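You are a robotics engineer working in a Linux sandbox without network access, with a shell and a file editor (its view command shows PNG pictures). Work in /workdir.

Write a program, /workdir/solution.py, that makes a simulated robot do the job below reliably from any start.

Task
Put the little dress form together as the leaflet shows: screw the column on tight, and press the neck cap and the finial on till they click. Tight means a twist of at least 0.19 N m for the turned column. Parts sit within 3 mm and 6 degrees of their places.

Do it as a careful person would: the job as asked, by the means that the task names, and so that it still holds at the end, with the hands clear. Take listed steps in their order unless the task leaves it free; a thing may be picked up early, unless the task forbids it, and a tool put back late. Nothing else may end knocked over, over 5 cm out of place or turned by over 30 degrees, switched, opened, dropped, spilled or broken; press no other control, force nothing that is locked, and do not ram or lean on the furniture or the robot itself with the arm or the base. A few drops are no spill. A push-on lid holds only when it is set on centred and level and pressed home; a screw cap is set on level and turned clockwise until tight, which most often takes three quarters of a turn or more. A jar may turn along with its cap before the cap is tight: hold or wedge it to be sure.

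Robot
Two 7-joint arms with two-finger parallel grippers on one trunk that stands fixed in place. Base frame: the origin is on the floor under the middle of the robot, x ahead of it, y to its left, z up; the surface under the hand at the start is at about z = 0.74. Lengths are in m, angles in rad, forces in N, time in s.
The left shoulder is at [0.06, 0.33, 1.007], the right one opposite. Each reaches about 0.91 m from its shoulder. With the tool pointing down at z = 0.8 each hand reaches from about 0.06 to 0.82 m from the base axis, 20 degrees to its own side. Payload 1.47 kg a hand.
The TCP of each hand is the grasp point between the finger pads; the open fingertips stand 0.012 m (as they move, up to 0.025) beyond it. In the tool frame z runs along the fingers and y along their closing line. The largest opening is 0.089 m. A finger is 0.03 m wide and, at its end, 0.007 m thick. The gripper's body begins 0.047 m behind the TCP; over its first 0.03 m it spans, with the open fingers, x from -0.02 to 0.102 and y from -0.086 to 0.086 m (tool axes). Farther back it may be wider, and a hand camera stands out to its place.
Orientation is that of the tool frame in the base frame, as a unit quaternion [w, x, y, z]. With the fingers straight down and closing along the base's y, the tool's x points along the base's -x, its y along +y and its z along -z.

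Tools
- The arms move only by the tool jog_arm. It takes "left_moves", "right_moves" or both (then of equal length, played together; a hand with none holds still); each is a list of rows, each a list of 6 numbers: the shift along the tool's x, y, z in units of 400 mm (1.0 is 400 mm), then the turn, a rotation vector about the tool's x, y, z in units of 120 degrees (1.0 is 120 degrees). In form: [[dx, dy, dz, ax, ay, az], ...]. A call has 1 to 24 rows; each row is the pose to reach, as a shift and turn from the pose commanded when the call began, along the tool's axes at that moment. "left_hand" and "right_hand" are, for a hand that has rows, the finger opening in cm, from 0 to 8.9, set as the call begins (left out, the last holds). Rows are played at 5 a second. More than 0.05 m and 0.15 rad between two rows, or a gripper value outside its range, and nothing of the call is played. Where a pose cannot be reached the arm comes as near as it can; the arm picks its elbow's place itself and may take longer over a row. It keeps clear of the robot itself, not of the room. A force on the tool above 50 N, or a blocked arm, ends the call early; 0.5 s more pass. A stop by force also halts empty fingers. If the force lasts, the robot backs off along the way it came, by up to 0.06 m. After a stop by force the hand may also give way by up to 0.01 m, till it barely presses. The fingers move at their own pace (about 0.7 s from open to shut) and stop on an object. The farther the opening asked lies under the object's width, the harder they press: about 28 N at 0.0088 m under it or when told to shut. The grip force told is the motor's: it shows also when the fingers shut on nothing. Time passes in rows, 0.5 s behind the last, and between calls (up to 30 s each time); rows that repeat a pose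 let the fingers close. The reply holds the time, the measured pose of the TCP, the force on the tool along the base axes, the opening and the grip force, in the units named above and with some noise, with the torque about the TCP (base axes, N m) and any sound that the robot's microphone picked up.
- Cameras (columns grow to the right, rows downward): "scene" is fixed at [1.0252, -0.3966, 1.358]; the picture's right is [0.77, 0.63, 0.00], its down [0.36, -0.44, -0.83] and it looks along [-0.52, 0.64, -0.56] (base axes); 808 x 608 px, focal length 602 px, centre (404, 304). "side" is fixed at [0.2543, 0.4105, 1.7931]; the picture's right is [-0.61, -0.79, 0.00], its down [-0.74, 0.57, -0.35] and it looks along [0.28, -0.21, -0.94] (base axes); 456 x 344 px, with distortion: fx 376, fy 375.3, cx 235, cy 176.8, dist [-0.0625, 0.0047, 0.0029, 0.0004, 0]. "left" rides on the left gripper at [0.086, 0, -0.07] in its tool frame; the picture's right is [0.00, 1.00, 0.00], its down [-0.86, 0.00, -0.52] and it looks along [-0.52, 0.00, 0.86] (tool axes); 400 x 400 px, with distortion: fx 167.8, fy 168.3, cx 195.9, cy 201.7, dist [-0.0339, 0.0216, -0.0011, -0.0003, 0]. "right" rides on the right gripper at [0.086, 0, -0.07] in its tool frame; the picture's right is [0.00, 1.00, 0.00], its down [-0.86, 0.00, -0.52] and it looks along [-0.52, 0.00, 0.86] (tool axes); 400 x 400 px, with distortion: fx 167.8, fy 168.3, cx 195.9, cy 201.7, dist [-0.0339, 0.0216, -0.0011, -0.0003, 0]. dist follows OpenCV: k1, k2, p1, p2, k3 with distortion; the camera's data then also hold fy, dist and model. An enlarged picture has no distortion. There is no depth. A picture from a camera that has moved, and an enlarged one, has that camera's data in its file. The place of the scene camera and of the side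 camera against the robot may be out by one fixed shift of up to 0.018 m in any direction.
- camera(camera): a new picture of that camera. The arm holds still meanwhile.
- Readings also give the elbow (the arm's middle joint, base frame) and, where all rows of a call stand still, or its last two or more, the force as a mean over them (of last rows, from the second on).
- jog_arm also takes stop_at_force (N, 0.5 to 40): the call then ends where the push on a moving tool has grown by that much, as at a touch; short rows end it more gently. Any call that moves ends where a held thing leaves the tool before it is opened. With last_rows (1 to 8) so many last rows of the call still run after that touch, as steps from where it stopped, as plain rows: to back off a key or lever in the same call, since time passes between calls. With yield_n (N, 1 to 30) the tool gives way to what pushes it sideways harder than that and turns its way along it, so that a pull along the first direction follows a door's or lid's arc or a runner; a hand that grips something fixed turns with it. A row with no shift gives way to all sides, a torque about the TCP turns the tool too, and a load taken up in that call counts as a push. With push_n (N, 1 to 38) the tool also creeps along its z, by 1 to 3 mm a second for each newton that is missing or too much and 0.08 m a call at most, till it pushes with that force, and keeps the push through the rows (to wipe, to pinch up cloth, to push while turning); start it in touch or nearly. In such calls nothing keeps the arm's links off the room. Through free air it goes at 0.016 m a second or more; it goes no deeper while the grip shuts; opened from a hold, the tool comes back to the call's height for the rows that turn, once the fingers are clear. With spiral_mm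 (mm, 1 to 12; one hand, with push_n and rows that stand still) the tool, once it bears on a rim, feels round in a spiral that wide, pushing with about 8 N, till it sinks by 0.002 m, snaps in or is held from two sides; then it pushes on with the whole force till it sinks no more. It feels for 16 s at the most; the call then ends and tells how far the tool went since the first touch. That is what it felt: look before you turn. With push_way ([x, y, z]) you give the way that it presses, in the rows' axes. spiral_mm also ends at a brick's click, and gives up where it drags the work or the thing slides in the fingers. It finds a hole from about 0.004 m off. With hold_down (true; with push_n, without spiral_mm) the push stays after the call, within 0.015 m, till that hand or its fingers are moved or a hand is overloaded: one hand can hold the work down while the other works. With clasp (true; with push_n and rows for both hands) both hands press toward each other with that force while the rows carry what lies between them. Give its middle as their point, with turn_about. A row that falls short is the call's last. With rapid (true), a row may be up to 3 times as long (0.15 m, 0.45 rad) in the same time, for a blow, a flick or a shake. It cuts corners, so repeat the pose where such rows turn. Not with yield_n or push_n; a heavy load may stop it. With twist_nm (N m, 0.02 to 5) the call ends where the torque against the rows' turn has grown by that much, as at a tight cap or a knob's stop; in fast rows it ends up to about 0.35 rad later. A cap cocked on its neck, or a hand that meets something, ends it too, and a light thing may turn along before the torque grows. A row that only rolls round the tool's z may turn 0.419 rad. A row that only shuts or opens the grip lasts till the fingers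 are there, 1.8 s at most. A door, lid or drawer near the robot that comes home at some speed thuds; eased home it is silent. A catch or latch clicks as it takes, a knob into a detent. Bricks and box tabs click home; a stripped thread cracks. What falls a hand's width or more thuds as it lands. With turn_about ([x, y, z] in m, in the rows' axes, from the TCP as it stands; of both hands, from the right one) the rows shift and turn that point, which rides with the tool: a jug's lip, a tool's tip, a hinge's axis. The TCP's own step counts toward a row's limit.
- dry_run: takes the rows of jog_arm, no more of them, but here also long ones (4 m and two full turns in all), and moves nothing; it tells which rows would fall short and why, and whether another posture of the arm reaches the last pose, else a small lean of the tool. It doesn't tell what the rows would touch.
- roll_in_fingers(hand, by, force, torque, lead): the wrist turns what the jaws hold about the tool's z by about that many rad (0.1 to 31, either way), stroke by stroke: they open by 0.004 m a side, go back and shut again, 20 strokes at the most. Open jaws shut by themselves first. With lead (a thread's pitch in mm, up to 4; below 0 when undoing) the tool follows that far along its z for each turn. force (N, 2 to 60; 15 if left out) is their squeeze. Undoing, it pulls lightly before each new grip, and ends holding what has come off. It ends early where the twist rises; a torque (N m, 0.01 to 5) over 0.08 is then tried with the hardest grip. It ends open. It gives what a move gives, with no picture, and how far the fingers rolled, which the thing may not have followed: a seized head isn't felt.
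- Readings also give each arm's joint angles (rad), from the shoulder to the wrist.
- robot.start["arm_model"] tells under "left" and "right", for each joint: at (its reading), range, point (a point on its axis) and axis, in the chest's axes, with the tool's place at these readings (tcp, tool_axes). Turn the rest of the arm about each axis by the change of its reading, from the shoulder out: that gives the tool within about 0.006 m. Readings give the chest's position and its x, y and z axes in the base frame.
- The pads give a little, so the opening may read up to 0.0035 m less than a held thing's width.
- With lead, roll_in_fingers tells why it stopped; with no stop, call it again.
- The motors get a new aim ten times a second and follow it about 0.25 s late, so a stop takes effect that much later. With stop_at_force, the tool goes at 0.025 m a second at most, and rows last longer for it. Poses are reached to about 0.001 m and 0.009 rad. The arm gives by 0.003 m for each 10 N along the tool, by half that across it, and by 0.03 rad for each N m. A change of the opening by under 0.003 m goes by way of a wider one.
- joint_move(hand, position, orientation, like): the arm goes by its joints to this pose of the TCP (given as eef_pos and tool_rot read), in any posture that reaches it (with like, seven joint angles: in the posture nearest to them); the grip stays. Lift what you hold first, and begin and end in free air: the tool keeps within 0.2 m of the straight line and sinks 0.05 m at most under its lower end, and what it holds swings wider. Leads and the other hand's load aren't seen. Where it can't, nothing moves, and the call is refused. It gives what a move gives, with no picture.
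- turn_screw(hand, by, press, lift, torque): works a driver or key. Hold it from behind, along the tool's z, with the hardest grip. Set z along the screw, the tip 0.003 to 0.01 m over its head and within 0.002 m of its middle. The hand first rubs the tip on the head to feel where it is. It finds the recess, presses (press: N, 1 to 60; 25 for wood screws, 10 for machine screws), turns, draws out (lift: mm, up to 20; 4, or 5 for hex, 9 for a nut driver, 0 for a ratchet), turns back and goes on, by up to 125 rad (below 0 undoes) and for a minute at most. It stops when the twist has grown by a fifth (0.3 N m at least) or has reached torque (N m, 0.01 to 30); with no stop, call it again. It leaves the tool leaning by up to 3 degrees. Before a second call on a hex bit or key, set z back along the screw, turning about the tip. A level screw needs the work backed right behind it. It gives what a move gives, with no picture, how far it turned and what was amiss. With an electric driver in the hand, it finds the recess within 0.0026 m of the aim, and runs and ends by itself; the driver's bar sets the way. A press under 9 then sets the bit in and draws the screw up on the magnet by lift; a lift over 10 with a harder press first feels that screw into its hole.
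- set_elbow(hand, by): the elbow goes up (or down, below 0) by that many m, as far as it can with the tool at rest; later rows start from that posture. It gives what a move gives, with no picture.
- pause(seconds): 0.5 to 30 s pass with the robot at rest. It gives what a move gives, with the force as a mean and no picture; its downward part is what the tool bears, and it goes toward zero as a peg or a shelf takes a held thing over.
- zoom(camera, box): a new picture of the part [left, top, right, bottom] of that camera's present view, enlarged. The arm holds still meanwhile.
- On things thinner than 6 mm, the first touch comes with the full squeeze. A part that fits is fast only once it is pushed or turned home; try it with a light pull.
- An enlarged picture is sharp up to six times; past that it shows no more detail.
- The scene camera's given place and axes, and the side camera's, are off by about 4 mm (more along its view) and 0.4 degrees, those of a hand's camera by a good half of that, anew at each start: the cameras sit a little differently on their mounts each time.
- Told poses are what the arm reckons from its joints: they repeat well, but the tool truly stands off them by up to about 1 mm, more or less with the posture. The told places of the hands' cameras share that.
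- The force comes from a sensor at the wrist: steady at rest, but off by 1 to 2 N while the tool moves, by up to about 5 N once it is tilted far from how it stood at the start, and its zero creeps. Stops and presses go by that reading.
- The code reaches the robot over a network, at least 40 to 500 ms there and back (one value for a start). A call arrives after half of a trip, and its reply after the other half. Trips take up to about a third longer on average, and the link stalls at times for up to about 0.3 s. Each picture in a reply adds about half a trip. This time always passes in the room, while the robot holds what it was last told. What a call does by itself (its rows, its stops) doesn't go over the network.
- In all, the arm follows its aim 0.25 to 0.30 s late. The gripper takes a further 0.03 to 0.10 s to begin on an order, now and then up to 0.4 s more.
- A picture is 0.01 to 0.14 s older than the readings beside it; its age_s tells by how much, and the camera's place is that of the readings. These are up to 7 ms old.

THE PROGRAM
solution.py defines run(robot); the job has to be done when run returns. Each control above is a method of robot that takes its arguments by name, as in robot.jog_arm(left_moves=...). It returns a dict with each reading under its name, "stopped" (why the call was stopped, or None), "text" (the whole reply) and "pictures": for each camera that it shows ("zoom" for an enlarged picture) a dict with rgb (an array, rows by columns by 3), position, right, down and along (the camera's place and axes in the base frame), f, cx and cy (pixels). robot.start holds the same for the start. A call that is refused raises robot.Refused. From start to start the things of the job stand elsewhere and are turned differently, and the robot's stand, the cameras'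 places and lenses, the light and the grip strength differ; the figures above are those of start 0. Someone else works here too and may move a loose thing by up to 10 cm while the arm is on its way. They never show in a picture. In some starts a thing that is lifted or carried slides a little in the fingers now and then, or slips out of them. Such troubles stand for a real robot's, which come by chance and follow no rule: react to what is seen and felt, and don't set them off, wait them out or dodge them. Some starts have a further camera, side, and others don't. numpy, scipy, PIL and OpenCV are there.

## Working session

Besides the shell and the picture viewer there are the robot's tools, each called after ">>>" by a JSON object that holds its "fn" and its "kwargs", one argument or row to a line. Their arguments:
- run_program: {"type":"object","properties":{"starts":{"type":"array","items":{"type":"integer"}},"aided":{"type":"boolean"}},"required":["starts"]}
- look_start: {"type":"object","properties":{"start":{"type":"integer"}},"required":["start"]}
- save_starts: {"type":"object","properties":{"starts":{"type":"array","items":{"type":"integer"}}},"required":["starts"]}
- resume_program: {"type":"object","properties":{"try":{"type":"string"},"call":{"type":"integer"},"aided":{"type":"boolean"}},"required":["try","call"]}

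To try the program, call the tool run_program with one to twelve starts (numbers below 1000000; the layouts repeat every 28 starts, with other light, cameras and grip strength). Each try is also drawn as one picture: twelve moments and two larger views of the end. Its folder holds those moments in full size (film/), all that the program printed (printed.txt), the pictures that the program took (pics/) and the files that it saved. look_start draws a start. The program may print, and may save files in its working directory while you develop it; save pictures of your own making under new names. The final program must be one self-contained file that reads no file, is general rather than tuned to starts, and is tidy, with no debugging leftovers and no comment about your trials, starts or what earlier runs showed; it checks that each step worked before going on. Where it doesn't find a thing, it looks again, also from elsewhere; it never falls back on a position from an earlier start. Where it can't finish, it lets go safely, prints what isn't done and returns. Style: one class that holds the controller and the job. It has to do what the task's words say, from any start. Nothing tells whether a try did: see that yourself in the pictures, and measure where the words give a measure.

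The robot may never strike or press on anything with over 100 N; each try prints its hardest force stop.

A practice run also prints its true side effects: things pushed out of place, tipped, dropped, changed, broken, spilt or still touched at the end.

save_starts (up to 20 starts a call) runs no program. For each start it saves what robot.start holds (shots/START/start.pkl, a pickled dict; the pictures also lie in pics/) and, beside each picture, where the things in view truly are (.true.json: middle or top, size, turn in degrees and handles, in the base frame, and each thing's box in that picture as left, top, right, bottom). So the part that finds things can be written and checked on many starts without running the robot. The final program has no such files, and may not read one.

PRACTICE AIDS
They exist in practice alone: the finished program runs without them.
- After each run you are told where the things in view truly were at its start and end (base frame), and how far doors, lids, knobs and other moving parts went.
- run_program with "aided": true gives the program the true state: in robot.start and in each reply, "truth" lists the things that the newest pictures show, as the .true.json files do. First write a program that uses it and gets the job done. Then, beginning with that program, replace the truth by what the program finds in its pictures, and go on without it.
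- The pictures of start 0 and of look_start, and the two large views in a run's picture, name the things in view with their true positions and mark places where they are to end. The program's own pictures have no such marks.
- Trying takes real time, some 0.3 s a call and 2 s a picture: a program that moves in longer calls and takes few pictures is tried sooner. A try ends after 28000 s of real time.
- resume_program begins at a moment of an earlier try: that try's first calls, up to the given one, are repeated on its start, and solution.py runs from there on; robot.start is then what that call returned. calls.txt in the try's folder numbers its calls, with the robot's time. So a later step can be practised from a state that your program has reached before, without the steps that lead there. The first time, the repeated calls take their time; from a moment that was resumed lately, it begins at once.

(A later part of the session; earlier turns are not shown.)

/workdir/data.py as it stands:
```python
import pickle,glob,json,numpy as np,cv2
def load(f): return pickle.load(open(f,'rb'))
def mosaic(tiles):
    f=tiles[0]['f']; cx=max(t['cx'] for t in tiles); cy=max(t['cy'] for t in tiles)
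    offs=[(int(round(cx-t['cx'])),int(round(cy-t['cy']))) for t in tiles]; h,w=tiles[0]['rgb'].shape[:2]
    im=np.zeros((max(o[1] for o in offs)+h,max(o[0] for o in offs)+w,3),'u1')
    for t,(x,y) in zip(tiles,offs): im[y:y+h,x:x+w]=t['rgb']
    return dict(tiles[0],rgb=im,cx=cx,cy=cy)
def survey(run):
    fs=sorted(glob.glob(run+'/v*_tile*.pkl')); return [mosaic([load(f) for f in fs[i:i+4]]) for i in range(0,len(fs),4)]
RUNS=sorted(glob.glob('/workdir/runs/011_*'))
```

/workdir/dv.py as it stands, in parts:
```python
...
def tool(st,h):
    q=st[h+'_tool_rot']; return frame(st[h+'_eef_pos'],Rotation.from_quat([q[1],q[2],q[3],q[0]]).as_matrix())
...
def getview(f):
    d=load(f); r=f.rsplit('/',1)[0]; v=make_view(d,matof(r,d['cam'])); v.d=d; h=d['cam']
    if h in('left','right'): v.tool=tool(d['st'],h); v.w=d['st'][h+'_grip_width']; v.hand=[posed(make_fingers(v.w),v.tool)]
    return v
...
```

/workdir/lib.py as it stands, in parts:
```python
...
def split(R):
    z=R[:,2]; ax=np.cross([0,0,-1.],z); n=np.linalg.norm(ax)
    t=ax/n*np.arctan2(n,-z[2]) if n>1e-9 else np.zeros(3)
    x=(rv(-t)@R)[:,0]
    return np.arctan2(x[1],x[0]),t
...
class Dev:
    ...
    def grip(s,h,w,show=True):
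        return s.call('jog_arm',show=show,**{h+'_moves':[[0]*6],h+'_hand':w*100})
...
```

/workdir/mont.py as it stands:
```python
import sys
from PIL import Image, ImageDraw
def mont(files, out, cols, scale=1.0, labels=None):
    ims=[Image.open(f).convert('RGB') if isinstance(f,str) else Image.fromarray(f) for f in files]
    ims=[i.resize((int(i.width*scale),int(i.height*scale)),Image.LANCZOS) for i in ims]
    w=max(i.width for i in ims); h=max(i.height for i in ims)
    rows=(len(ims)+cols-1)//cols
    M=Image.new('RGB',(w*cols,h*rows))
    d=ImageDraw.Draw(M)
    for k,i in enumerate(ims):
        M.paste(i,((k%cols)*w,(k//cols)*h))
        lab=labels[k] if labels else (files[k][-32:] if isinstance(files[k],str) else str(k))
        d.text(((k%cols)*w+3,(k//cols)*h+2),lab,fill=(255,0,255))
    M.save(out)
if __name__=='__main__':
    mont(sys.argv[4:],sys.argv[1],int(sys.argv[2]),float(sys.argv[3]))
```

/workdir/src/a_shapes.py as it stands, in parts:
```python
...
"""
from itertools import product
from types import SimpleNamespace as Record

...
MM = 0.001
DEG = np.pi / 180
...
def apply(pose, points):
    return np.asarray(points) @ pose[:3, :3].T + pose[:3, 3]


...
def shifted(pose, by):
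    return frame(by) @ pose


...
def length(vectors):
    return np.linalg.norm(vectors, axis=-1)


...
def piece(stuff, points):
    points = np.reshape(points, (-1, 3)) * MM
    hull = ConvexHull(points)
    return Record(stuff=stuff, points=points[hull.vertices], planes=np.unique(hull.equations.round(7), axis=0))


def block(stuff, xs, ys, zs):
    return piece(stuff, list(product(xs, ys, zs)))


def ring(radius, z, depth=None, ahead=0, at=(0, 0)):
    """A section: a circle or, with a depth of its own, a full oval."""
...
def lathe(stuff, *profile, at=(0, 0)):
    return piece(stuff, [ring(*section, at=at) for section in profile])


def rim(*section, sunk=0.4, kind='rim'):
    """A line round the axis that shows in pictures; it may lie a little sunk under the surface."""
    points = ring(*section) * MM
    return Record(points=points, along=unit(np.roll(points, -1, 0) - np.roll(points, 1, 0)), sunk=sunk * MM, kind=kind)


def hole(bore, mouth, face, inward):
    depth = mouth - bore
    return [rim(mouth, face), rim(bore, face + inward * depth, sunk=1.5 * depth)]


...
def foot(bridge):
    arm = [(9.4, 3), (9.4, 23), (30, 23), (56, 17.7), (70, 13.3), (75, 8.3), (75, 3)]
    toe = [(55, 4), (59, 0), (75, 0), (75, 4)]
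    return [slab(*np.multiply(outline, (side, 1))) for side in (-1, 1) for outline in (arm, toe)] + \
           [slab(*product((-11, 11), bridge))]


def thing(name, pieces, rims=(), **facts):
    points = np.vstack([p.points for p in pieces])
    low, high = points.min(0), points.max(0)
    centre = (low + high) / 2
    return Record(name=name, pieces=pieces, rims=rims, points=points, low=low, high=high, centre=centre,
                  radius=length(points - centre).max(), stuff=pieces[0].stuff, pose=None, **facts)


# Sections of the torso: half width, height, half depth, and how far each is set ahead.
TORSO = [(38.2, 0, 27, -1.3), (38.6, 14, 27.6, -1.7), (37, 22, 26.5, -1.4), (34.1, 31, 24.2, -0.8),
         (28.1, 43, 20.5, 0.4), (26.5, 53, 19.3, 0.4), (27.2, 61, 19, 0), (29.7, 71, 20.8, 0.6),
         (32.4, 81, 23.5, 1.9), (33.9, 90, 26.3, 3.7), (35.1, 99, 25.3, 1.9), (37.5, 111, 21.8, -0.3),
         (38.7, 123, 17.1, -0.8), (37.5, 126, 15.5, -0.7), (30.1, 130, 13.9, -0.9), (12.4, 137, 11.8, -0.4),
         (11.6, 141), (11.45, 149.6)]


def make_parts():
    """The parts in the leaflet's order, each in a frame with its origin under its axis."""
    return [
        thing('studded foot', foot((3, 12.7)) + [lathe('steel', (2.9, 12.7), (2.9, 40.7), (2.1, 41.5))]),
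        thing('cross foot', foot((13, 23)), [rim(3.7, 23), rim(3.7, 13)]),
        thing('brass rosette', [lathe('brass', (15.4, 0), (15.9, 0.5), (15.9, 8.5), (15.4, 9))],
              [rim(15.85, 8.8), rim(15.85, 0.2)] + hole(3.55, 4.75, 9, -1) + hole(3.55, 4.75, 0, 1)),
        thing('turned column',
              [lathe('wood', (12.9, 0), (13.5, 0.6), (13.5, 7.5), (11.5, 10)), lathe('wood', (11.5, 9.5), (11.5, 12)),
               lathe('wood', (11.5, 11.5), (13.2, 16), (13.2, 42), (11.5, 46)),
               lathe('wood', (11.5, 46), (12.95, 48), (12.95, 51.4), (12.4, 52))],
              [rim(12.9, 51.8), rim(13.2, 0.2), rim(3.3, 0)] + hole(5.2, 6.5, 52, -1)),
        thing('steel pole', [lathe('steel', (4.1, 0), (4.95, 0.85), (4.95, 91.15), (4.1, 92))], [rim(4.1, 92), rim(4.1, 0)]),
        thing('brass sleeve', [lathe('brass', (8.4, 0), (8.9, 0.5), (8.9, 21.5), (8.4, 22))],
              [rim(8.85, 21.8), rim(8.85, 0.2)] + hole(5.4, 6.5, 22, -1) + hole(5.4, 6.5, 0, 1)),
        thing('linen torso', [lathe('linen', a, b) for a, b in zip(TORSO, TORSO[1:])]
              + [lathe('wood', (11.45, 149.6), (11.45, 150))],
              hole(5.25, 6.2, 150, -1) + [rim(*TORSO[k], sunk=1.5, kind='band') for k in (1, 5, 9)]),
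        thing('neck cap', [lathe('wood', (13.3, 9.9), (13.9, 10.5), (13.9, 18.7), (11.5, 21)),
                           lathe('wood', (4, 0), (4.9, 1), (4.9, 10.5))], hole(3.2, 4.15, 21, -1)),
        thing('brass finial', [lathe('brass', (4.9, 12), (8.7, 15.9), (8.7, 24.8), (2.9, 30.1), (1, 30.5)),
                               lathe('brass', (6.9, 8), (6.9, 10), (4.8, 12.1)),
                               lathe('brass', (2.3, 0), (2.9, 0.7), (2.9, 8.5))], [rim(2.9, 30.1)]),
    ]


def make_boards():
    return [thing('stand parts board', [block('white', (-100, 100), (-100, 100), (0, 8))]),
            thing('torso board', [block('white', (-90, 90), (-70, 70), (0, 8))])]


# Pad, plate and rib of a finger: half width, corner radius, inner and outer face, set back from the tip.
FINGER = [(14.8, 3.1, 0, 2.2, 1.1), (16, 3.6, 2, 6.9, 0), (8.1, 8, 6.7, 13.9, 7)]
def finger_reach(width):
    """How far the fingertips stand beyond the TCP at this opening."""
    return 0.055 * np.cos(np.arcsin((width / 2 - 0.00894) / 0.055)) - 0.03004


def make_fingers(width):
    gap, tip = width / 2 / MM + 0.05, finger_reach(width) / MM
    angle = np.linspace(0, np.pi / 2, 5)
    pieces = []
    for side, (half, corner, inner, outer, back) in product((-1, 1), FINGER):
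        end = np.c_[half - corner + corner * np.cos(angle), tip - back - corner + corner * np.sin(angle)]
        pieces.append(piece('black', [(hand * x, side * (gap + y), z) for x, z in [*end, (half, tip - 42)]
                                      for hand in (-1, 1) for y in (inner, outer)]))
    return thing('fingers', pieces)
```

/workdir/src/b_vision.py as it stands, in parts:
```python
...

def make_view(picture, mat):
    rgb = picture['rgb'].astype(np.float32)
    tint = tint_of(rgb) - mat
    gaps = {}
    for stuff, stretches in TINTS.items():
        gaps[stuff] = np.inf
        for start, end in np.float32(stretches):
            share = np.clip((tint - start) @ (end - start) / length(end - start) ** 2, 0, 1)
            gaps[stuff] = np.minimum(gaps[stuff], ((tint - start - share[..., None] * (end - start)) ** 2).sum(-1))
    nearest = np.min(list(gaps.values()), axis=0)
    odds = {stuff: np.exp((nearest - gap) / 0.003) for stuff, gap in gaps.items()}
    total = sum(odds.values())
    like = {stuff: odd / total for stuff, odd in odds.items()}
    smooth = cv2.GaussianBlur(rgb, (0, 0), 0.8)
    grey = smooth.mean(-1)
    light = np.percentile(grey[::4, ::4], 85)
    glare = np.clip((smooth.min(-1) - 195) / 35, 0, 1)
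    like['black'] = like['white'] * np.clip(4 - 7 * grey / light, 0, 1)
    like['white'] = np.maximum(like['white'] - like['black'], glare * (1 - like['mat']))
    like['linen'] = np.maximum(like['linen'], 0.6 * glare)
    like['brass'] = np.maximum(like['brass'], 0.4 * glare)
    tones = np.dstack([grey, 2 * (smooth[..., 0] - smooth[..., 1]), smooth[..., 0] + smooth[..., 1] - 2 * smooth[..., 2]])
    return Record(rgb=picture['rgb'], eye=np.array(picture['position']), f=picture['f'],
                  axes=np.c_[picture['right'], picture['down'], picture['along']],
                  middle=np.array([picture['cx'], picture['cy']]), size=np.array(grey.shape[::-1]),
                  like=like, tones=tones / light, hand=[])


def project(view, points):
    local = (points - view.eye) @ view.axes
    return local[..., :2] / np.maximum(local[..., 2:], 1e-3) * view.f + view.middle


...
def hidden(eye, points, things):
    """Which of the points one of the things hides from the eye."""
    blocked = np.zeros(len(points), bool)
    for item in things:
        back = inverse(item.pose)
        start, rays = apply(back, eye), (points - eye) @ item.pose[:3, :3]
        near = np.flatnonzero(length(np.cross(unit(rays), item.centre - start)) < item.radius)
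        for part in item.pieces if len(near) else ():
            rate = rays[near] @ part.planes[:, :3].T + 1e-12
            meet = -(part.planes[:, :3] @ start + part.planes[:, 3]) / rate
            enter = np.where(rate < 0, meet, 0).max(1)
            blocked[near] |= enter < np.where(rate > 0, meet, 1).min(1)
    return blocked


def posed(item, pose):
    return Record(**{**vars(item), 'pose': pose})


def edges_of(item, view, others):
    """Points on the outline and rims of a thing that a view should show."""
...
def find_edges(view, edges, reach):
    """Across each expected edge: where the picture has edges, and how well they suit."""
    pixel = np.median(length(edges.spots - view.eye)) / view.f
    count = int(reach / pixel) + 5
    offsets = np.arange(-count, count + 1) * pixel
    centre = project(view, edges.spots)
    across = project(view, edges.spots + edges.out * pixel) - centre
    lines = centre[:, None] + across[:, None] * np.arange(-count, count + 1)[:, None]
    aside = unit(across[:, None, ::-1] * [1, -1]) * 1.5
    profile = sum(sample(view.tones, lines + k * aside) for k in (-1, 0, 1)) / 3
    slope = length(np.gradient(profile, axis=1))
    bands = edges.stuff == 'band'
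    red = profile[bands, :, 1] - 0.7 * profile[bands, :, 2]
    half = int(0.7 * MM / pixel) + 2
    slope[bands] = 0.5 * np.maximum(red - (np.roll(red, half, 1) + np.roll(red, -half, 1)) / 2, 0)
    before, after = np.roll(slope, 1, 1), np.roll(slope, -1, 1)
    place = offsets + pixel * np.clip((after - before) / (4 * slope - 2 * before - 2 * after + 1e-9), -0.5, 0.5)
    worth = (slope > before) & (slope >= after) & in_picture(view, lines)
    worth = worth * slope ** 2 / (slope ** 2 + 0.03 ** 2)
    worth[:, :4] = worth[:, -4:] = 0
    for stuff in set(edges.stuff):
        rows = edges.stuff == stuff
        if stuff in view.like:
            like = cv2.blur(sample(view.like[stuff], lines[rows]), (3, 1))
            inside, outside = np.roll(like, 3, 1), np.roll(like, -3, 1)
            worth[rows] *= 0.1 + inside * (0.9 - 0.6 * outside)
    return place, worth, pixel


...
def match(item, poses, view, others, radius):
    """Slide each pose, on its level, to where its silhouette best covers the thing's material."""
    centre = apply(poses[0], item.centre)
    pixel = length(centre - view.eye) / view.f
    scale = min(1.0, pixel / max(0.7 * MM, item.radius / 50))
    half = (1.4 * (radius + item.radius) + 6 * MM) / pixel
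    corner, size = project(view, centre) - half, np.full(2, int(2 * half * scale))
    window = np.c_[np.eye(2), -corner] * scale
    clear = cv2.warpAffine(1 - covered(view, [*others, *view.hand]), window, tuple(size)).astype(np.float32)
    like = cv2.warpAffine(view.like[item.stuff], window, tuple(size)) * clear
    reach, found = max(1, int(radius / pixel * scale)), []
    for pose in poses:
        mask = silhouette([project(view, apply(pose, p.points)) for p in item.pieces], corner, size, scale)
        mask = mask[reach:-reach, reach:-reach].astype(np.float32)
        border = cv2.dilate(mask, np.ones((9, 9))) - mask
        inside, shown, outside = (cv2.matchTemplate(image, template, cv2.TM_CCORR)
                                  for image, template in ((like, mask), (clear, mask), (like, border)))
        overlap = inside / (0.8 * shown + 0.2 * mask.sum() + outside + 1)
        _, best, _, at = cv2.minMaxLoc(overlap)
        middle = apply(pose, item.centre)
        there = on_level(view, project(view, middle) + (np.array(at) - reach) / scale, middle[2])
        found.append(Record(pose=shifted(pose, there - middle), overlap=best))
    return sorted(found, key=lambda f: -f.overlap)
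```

View /workdir/tmp/a.png

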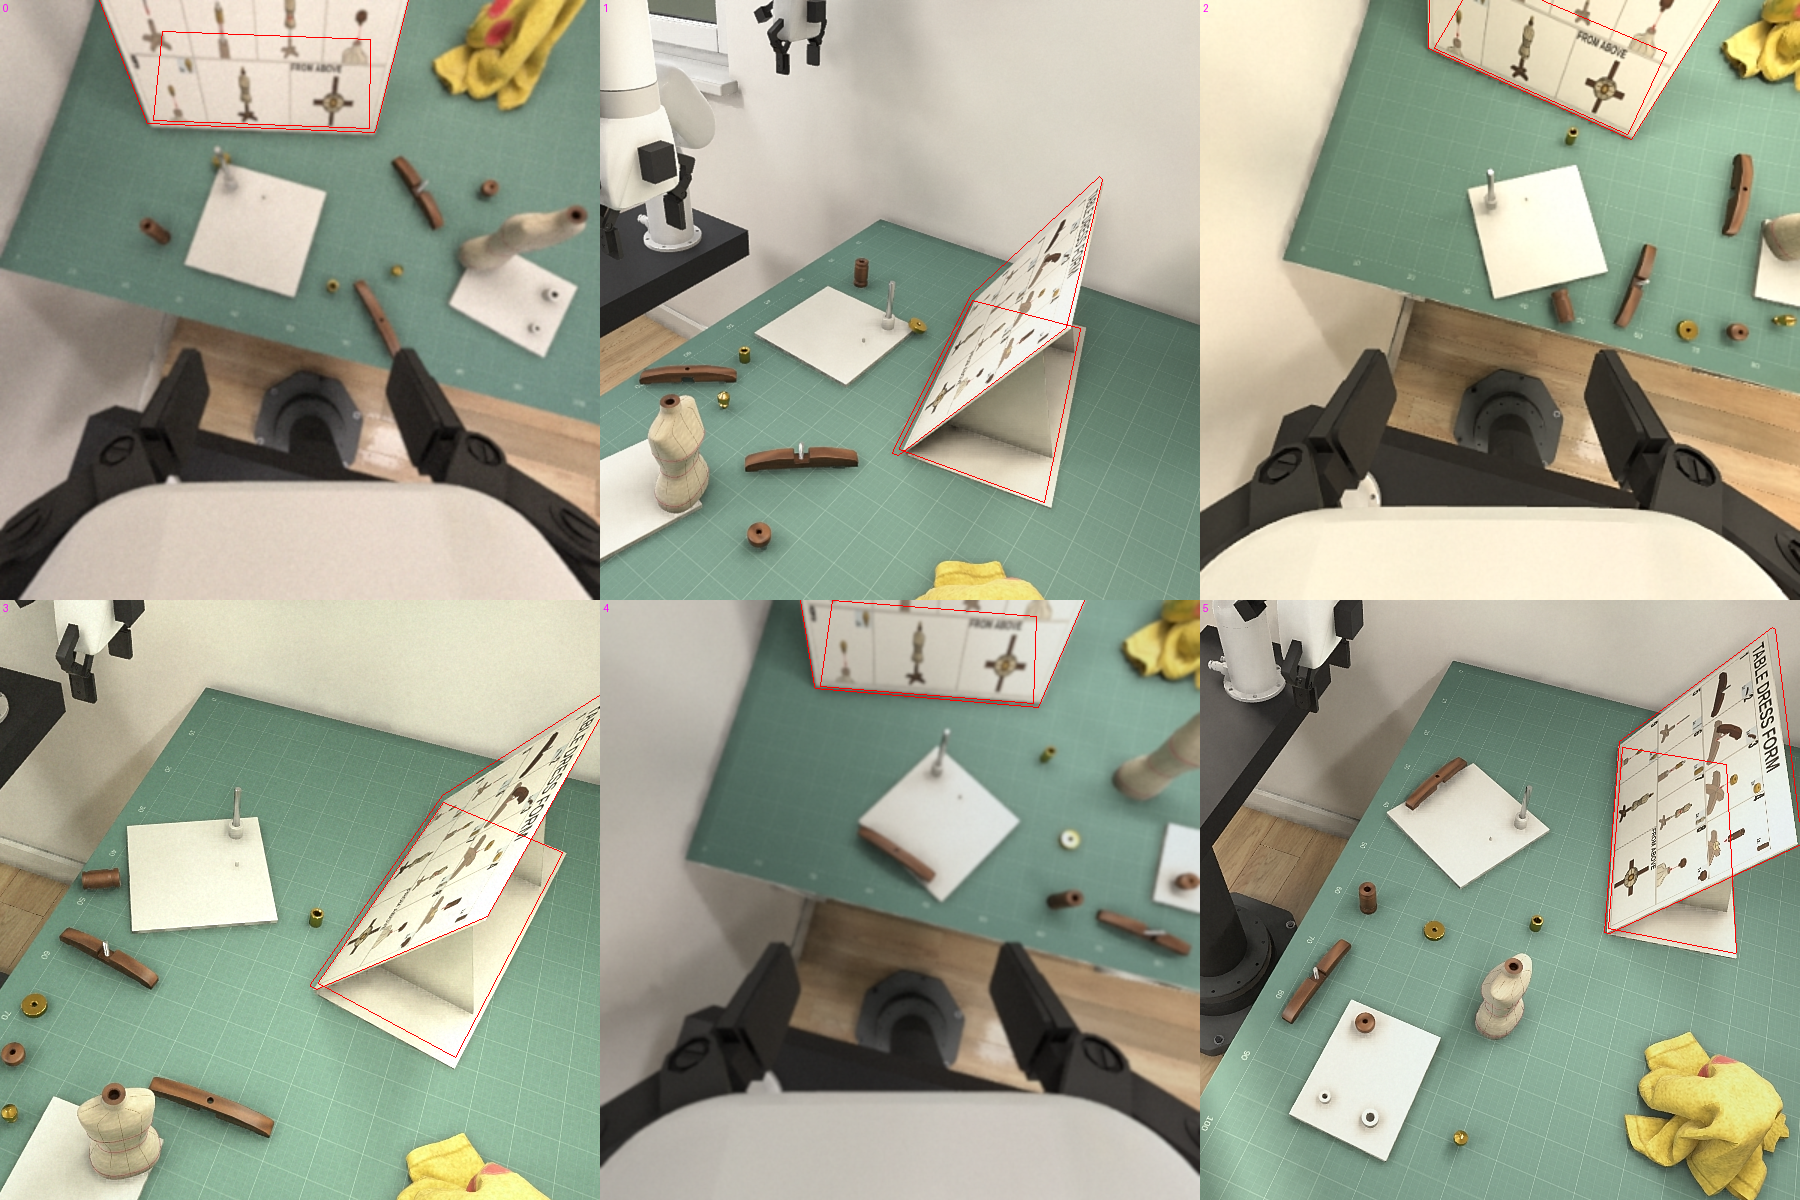

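```bash
cd /workdir && python - <<'E'
s=open('src/a_shapes.py').read()
s=s.replace("from itertools import product\n","from functools import lru_cache\nfrom itertools import product\n")
s=s.replace('''def rim(*section, sunk=0.4, kind='rim'):
    """A line round the axis that shows in pictures; it may lie a little sunk under the surface."""
    points = ring(*section) * MM''','''def rim(*section, sunk=0.4, kind='rim', at=(0, 0)):
    """A line round the axis that shows in pictures; it may lie a little sunk under the surface."""
    points = ring(*section, at=at) * MM''')
a=s.index("def thing("); b=s.index("# Sections of the torso")
s=s[:a]+'''def thing(name, pieces, rims=(), **facts):
    points = np.vstack([p.points for p in pieces])
    low, high = points.min(0), points.max(0)
    centre = (low + high) / 2
    return Record(name=name, pieces=pieces, rims=rims, points=points, low=low, high=high, centre=centre,
                  radius=length(points - centre).max(), stuff=pieces[0].stuff, pose=None,
                  planes=np.vstack([p.planes for p in pieces]),
                  firsts=np.cumsum([0] + [len(p.planes) for p in pieces[:-1]]), **facts)


def posed(item, pose):
    return Record(**{**vars(item), 'pose': pose})


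def outside(item, points):
    """How far points, given in a thing's own frame, lie outside it."""
    return np.maximum.reduceat(points @ item.planes[:, :3].T + item.planes[:, 3], item.firsts, axis=1).min(1)


def skinned(item, pieces=None):
    """Give a thing a cloud of points on its surface."""
    spacing, cloud = max(3.5 * MM, item.radius / 22), []
    for part in pieces or item.pieces:
        spans = [np.linspace(a, b, int((b - a) / spacing) + 2) for a, b in zip(part.points.min(0), part.points.max(0))]
        grid = np.stack(np.meshgrid(*spans), -1).reshape(-1, 3)
        depths = grid @ part.planes[:, :3].T + part.planes[:, 3]
        near = abs(depths.max(1)) < 0.6 * spacing
        normals = part.planes[depths[near].argmax(1), :3]
        points = grid[near] - normals * depths[near].max(1, keepdims=True)
        cloud.append(points[outside(item, points + normals * MM) > 0])
    cloud = np.vstack(cloud)
    item.cloud = cloud[np.unique((cloud / spacing * 1.3).round(), axis=0, return_index=True)[1]]
    return item


'''+s[b:]
a=s.index("def make_boards"); b=s.index("# Pad, plate and rib")
s=s[:a]+'''HOLDER = (-66, 62)


def make_board(name, wide, deep, tubes):
    """A board with tubes on it: place, radius, bore and height of each."""
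    posts = [lathe('white', (radius, 8), (radius, top), at=at) for at, radius, _, top in tubes]
    board = thing(name, [block('white', (-wide, wide), (-deep, deep), (0, 8))] + posts,
                  [rim(bore, top, at=at) for at, _, bore, top in tubes if bore])
    return skinned(board, posts)


def make_boards():
    return [make_board('stand parts board', 100, 100, [(HOLDER, 11, 5.5, 30), ((-4, 56), 2.5, 0, 22)]),
            make_board('torso board', 90, 70, [((52, 30), 11, 5.4, 20), ((52, -36), 8, 3.4, 20)])]


def make_leaflet():
    side = [(-96, 0), (-96, 5), (55, 265), (60, 263), (96, 0)]
    return skinned(thing('leaflet', [piece('white', [(x, y, z) for x in (-210, 210) for y, z in side])]))


'''+s[b:]
s=s.replace("def make_fingers(width):","@lru_cache(None)\ndef make_fingers(width):")
s+='''

@lru_cache(None)
def make_hand(width):
    """The gripper with its camera and wrist, in the tool frame, drawn a little large."""
    gap, tip = width / 2 / MM, finger_reach(width) / MM
    ends = [(16, tip - 3), (13.5, tip), (16, tip - 42)]
    links = [(0, tip - 38), (17, tip - 28), (51, tip - 60), (51, tip - 80), (0, tip - 80)]
    pieces, edges = [], []
    for side in (-1, 1):
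        pieces += [piece('black', [(s * x, side * (gap + y), z) for x, z in ends for s in (-1, 1) for y in (0, 7)]),
                   block('black', (-8, 8), (side * gap, side * (gap + 14)), (tip - 42, tip - 7)),
                   piece('black', [(x, side * (gap + y), z) for y, z in links for x in (-15, 15)])]
        edges += [(x, side * (gap + y), tip) for x in np.linspace(-9, 9, 5) for y in (0, 7)]
    lens = [(71, -76), (92, -63), (108, -86), (87, -100)]
    pieces += [piece('white', [*product((-22, 28), (-52, 52), [-47]), *product((-38, 38), (-52, 52), (-100, -150))]),
               block('black', (-58, -30), (-22, 22), (-119, -78)),
               piece('black', [(x, y, z) for x, z in lens for y in (-14, 14)]),
               piece('black', [(x, y, z) for x, z in [(75, -78), (90, -98), (35, -130), (30, -105)] for y in (-14, 14)]),
               piece('white', [ring(50, z)[::5] for z in (-150, -290)])]
    hand = thing('hand', pieces)
    hand.cloud = np.vstack([hand.points, np.array(edges) * MM])
    return hand
'''
# facts of the parts
a=s.index("def make_parts"); b=s.index("HOLDER =")
s=s[:a]+'''def grip(width, low, high, out=0, across=None, final=True):
    """Where the pads may take a part: a line along its axis, or set out from it, and the way they close."""
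    return Record(width=width * MM, line=np.linspace((out, 0, low), (out, 0, high), 7) * MM, across=across, final=final)


def part(name, pieces, rims, grips, rests, seat, mouth, guide, ways=None, either_end=False):
    """Rests are the angles about its x at which it can lie. Its bottom meets the stand at the height
    mouth and ends at seat; guide is the earlier part that it goes onto or into. Ways are the turns
    against the studded foot in which it may end, where that matters."""
    return skinned(thing(name, pieces, rims, grips=grips, rests=np.array(rests) * DEG, seat=seat * MM, mouth=mouth * MM,
                         guide=guide, ways=ways and np.array(ways) * DEG, either_end=either_end))


def make_parts():
    """The parts in the leaflet's order, each in a frame with its origin under its axis."""
    foot_grips = [grip(18, 8, 22, out, Y) for out in (-28, 28)] + [grip(18, 7, 19, out, Y) for out in (-45, 45)]
    column = [lathe('wood', (12.9, 0), (13.5, 0.6), (13.5, 7.5), (11.5, 10)), lathe('wood', (11.5, 9.5), (11.5, 12)),
              lathe('wood', (11.5, 11.5), (13.2, 16), (13.2, 42), (11.5, 46)),
              lathe('wood', (11.5, 46), (12.95, 48), (12.95, 51.4), (12.4, 52))]
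    torso = [lathe('linen', a, b) for a, b in zip(TORSO, TORSO[1:])] + [lathe('wood', (11.45, 149.6), (11.45, 150))]
    cap = [lathe('wood', (13.3, 9.9), (13.9, 10.5), (13.9, 18.7), (11.5, 21)), lathe('wood', (4, 0), (4.9, 1), (4.9, 10.5))]
    finial = [lathe('brass', (4.9, 12), (8.7, 15.9), (8.7, 24.8), (2.9, 30.1), (1, 30.5)),
              lathe('brass', (6.9, 8), (6.9, 10), (4.8, 12.1)), lathe('brass', (2.3, 0), (2.9, 0.7), (2.9, 8.5))]
    return [
        part('studded foot', foot((3, 12.7)) + [lathe('steel', (2.9, 12.7), (2.9, 40.7), (2.1, 41.5))], [],
             foot_grips, (0, 90), seat=0, mouth=0, guide=None, ways=(0, 180)),
        part('cross foot', foot((13, 23)), [rim(3.7, 23), rim(3.7, 13)],
             foot_grips, (0, 90, 180), seat=0, mouth=28.5, guide=0, ways=(90, -90)),
        part('brass rosette', [lathe('brass', (15.4, 0), (15.9, 0.5), (15.9, 8.5), (15.4, 9))],
             [rim(15.85, 8.8), rim(15.85, 0.2)] + hole(3.55, 4.75, 9, -1) + hole(3.55, 4.75, 0, 1),
             [grip(32, 0.5, 8.5)], (0, 25, 90), seat=23, mouth=41.5, guide=0, either_end=True),
        part('turned column', column, [rim(12.9, 51.8), rim(13.2, 0.2), rim(3.3, 0)] + hole(5.2, 6.5, 52, -1),
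             [grip(26.5, 22, 42)], (0, 90, 180), seat=32, mouth=41.5, guide=0),
        part('steel pole', [lathe('steel', (4.1, 0), (4.95, 0.85), (4.95, 91.15), (4.1, 92))], [rim(4.1, 92), rim(4.1, 0)],
             [grip(10, 62, 90), grip(10, 42, 70)], (0, 90), seat=60, mouth=84, guide=3, either_end=True),
        part('brass sleeve', [lathe('brass', (8.4, 0), (8.9, 0.5), (8.9, 21.5), (8.4, 22))],
             [rim(8.85, 21.8), rim(8.85, 0.2)] + hole(5.4, 6.5, 22, -1) + hole(5.4, 6.5, 0, 1),
             [grip(18, 4, 21.5)], (0, 90), seat=84, mouth=152, guide=4, either_end=True),
        part('linen torso', torso, hole(5.25, 6.2, 150, -1) + [rim(*TORSO[k], sunk=1.5, kind='band') for k in (1, 5, 9)],
             [grip(23.2, 141, 150), grip(60, 45, 65, 0, X, final=False), grip(43, 45, 65, 0, Y, final=False)],
             (0, 89, -91), seat=106, mouth=152, guide=4, ways=(0, 180)),
        part('neck cap', cap, hole(3.2, 4.15, 21, -1), [grip(28, 10.5, 18.7)], (0, 46, 90, 180), seat=246, mouth=256, guide=6),
        part('brass finial', finial, [rim(2.9, 30.1)], [grip(17.8, 16, 25)], (0, 80), seat=259, mouth=267, guide=7),
    ]


'''+s[b:]
s=s.replace("for part in pieces or item.pieces:","for solid in pieces or item.pieces:")
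a=s.index("def skinned"); b=s.index("# Sections of the torso")
s=s[:a]+s[a:b].replace("part.","solid.")+s[b:]
open('src/a_shapes.py','w').write(s)
v=open('src/b_vision.py').read()
v=v.replace('''def posed(item, pose):
    return Record(**{**vars(item), 'pose': pose})


''','').replace("for part in item.pieces if","for solid in item.pieces if").replace("part.planes","solid.planes")
v=v.replace("inside, shown, outside = (","inside, shown, beyond = (").replace("0.2 * mask.sum() + outside + 1","0.2 * mask.sum() + beyond + 1").replace("inside, outside = np.roll(like, 3, 1), np.roll(like, -3, 1)","inside, beyond = np.roll(like, 3, 1), np.roll(like, -3, 1)").replace("(0.9 - 0.6 * outside)","(0.9 - 0.6 * beyond)")
v=v.replace('''def make_view(''','''def stitch(tiles):
    """One picture from enlargements that were taken from the same place."""
    f = tiles[0]['f']
    corners = [(np.array([[0, 0], t['rgb'].shape[1::-1]]) - (t['cx'], t['cy'])) * f / t['f'] for t in tiles]
    low, high = np.min(corners, axis=(0, 1)), np.max(corners, axis=(0, 1))
    size = tuple((high - low).astype(int))
    rgb = np.zeros((size[1], size[0], 3), np.uint8)
    for tile, (corner, _) in zip(tiles, corners):
        cv2.warpAffine(tile['rgb'], np.c_[np.eye(2) * f / tile['f'], corner - low], size, rgb,
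                       borderMode=cv2.BORDER_TRANSPARENT)
    return dict(tiles[0], rgb=rgb, cx=-low[0], cy=-low[1])


def make_view(''')
open('src/b_vision.py','w').write(v)
E
cat > t8.py <<'E'
from dv import *
import time; t=time.time(); P=make_parts(); B=make_boards(); L=make_leaflet(); print(time.time()-t,[len(p.cloud) for p in P+B+[L]],len(make_hand(0.03).planes),len(make_hand(0.03).cloud))
fs=sorted(glob.glob('runs/008_start11/v*')); print([f.split('/')[-1] for f in fs]); print(open('runs/008_start11/printed.txt').read()[-1500:])
ims=[]
for f in glob.glob('runs/010_start0/v*hand*'):
    v=getview(f); st=v.d['st']; im=v.rgb.copy()
    for h in('left','right'):
        for p in make_hand(st[h+'_grip_width']).pieces: cv2.polylines(im,[cv2.convexHull(project(v,apply(shifted(tool(st,h),[.0025,.016,-.014]),p.points)).astype('i4'))],True,(255,0,0),1)
    ims.append(im)
mont(ims,'tmp/a.png',2)
E
python t8.py
```

```text
0.12419533729553223 [1156, 1091, 258, 582, 336, 234, 2871, 253, 185, 69, 101, 2716] 78 132
['v144_stepol_pre.pkl', 'v148_stepol_at.pkl', 'v150_stepol_shut.pkl', 'v152_stepol_up.pkl', 'v153_stepol_sc.pkl', 'v155_stepol_hov.pkl', 'v158_stepol_low.pkl', 'v159_stepol_lowsc.pkl', 'v164_stepol_done.pkl', 'v169_brasle_pre.pkl', 'v173_brasle_at.pkl', 'v175_brasle_shut.pkl', 'v177_brasle_up.pkl', 'v178_brasle_sc.pkl', 'v181_brasle_hov.pkl', 'v184_brasle_low.pkl', 'v185_brasle_lowsc.pkl', 'v190_brasle_done.pkl', 'v195_lintor_pre.pkl', 'v199_lintor_at.pkl', 'v201_lintor_shut.pkl', 'v203_lintor_up.pkl', 'v204_lintor_sc.pkl', 'v207_lintor_hov.pkl', 'v210_lintor_low.pkl', 'v211_lintor_lowsc.pkl', 'v216_lintor_done.pkl', 'v220_neccap_pre.pkl', 'v224_neccap_at.pkl', 'v226_neccap_shut.pkl', 'v228_neccap_up.pkl', 'v229_neccap_sc.pkl', 'v231_neccap_hov.pkl', 'v234_neccap_low.pkl',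 'v235_neccap_lowsc.pkl', 'v243_neccap_done.pkl', 'v247_brafin_pre.pkl', 'v251_brafin_at.pkl', 'v253_brafin_shut.pkl', 'v255_brafin_up.pkl', 'v256_brafin_sc.pkl', 'v258_brafin_hov.pkl', 'v261_brafin_low.pkl', 'v262_brafin_lowsc.pkl', 'v270_brafin_done.pkl', 'v272_end.pkl', 'v273_end.pkl', 'v274_end.pkl', 'v275_end.pkl']
761] [0.74, 0.782] 41.0 0
#252 jog_arm right {'right_hand': 0} | t: 371.3 eef_pos:[0.4718,-0.3658,0.7783] wrist_force:[0.1,-0.1,-0.2] meanforce:[0.11,-0.19,-0.26] wrist_torque:[0.02,0.01,0.0] grip_width:0.0178 finger_force:28.3
#254 jog_arm right {} | t: 373.2 eef_pos:[0.4717,-0.3659,0.8478] wrist_force:[0.0,-0.1,-0.7] wrist_torque:[0.02,0.0,0.0] grip_width:0.0178 finger_force:28.0
#263 jog_arm right {'stop_at_force': 3} | t: 387.3 eef_pos:[0.6585,-0.0729,0.8033] wrist_force:[0.3,-0.4,-0.3] wrist_torque:[0.08,0.04,0.0] grip_width:0.0178 finger_force:27.9 stopped in row 4 (right hand): the force on the tool changed by as much as was asked; the commanded pose now lies on the row's line, as far along as t
   bottom at [-0.1  0.1 25. ]
#264 jog_arm right {'stop_at_force': 8} | t: 388.8 eef_pos:[0.6591,-0.0727,0.794] wrist_force:[0.3,-0.3,0.7] wrist_torque:[0.08,0.01,0.01] grip_width:0.0178 finger_force:27.7
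   bottom at [ 0.5  0.3 15.7]
#265 jog_arm right {'stop_at_force': 15} | t: 390.0 eef_pos:[0.6597,-0.0724,0.7933] wrist_force:[0.0,-0.4,3.6] wrist_torque:[0.03,0.03,0.0] grip_width:0.0178 finger_force:28.2
   bottom at [ 1.1  0.5 15. ]
#266 jog_arm right {'stop_at_force': 22} | t: 391.4 eef_pos:[0.661,-0.0723,0.7928] wrist_force:[0.2,-0.5,9.1] wrist_torque:[0.0,0.08,0.0] grip_width:0.0178 finger_force:27.6
   bottom at [ 2.6  0.7 14.5]
   truth brass finial [0.654, -0.072, 0.751] [0.737, 0.765] 12.0 105
   truth studded foot [0.522, -0.064, 0.761] [0.74, 0.782] 41.0 0
END 275
```

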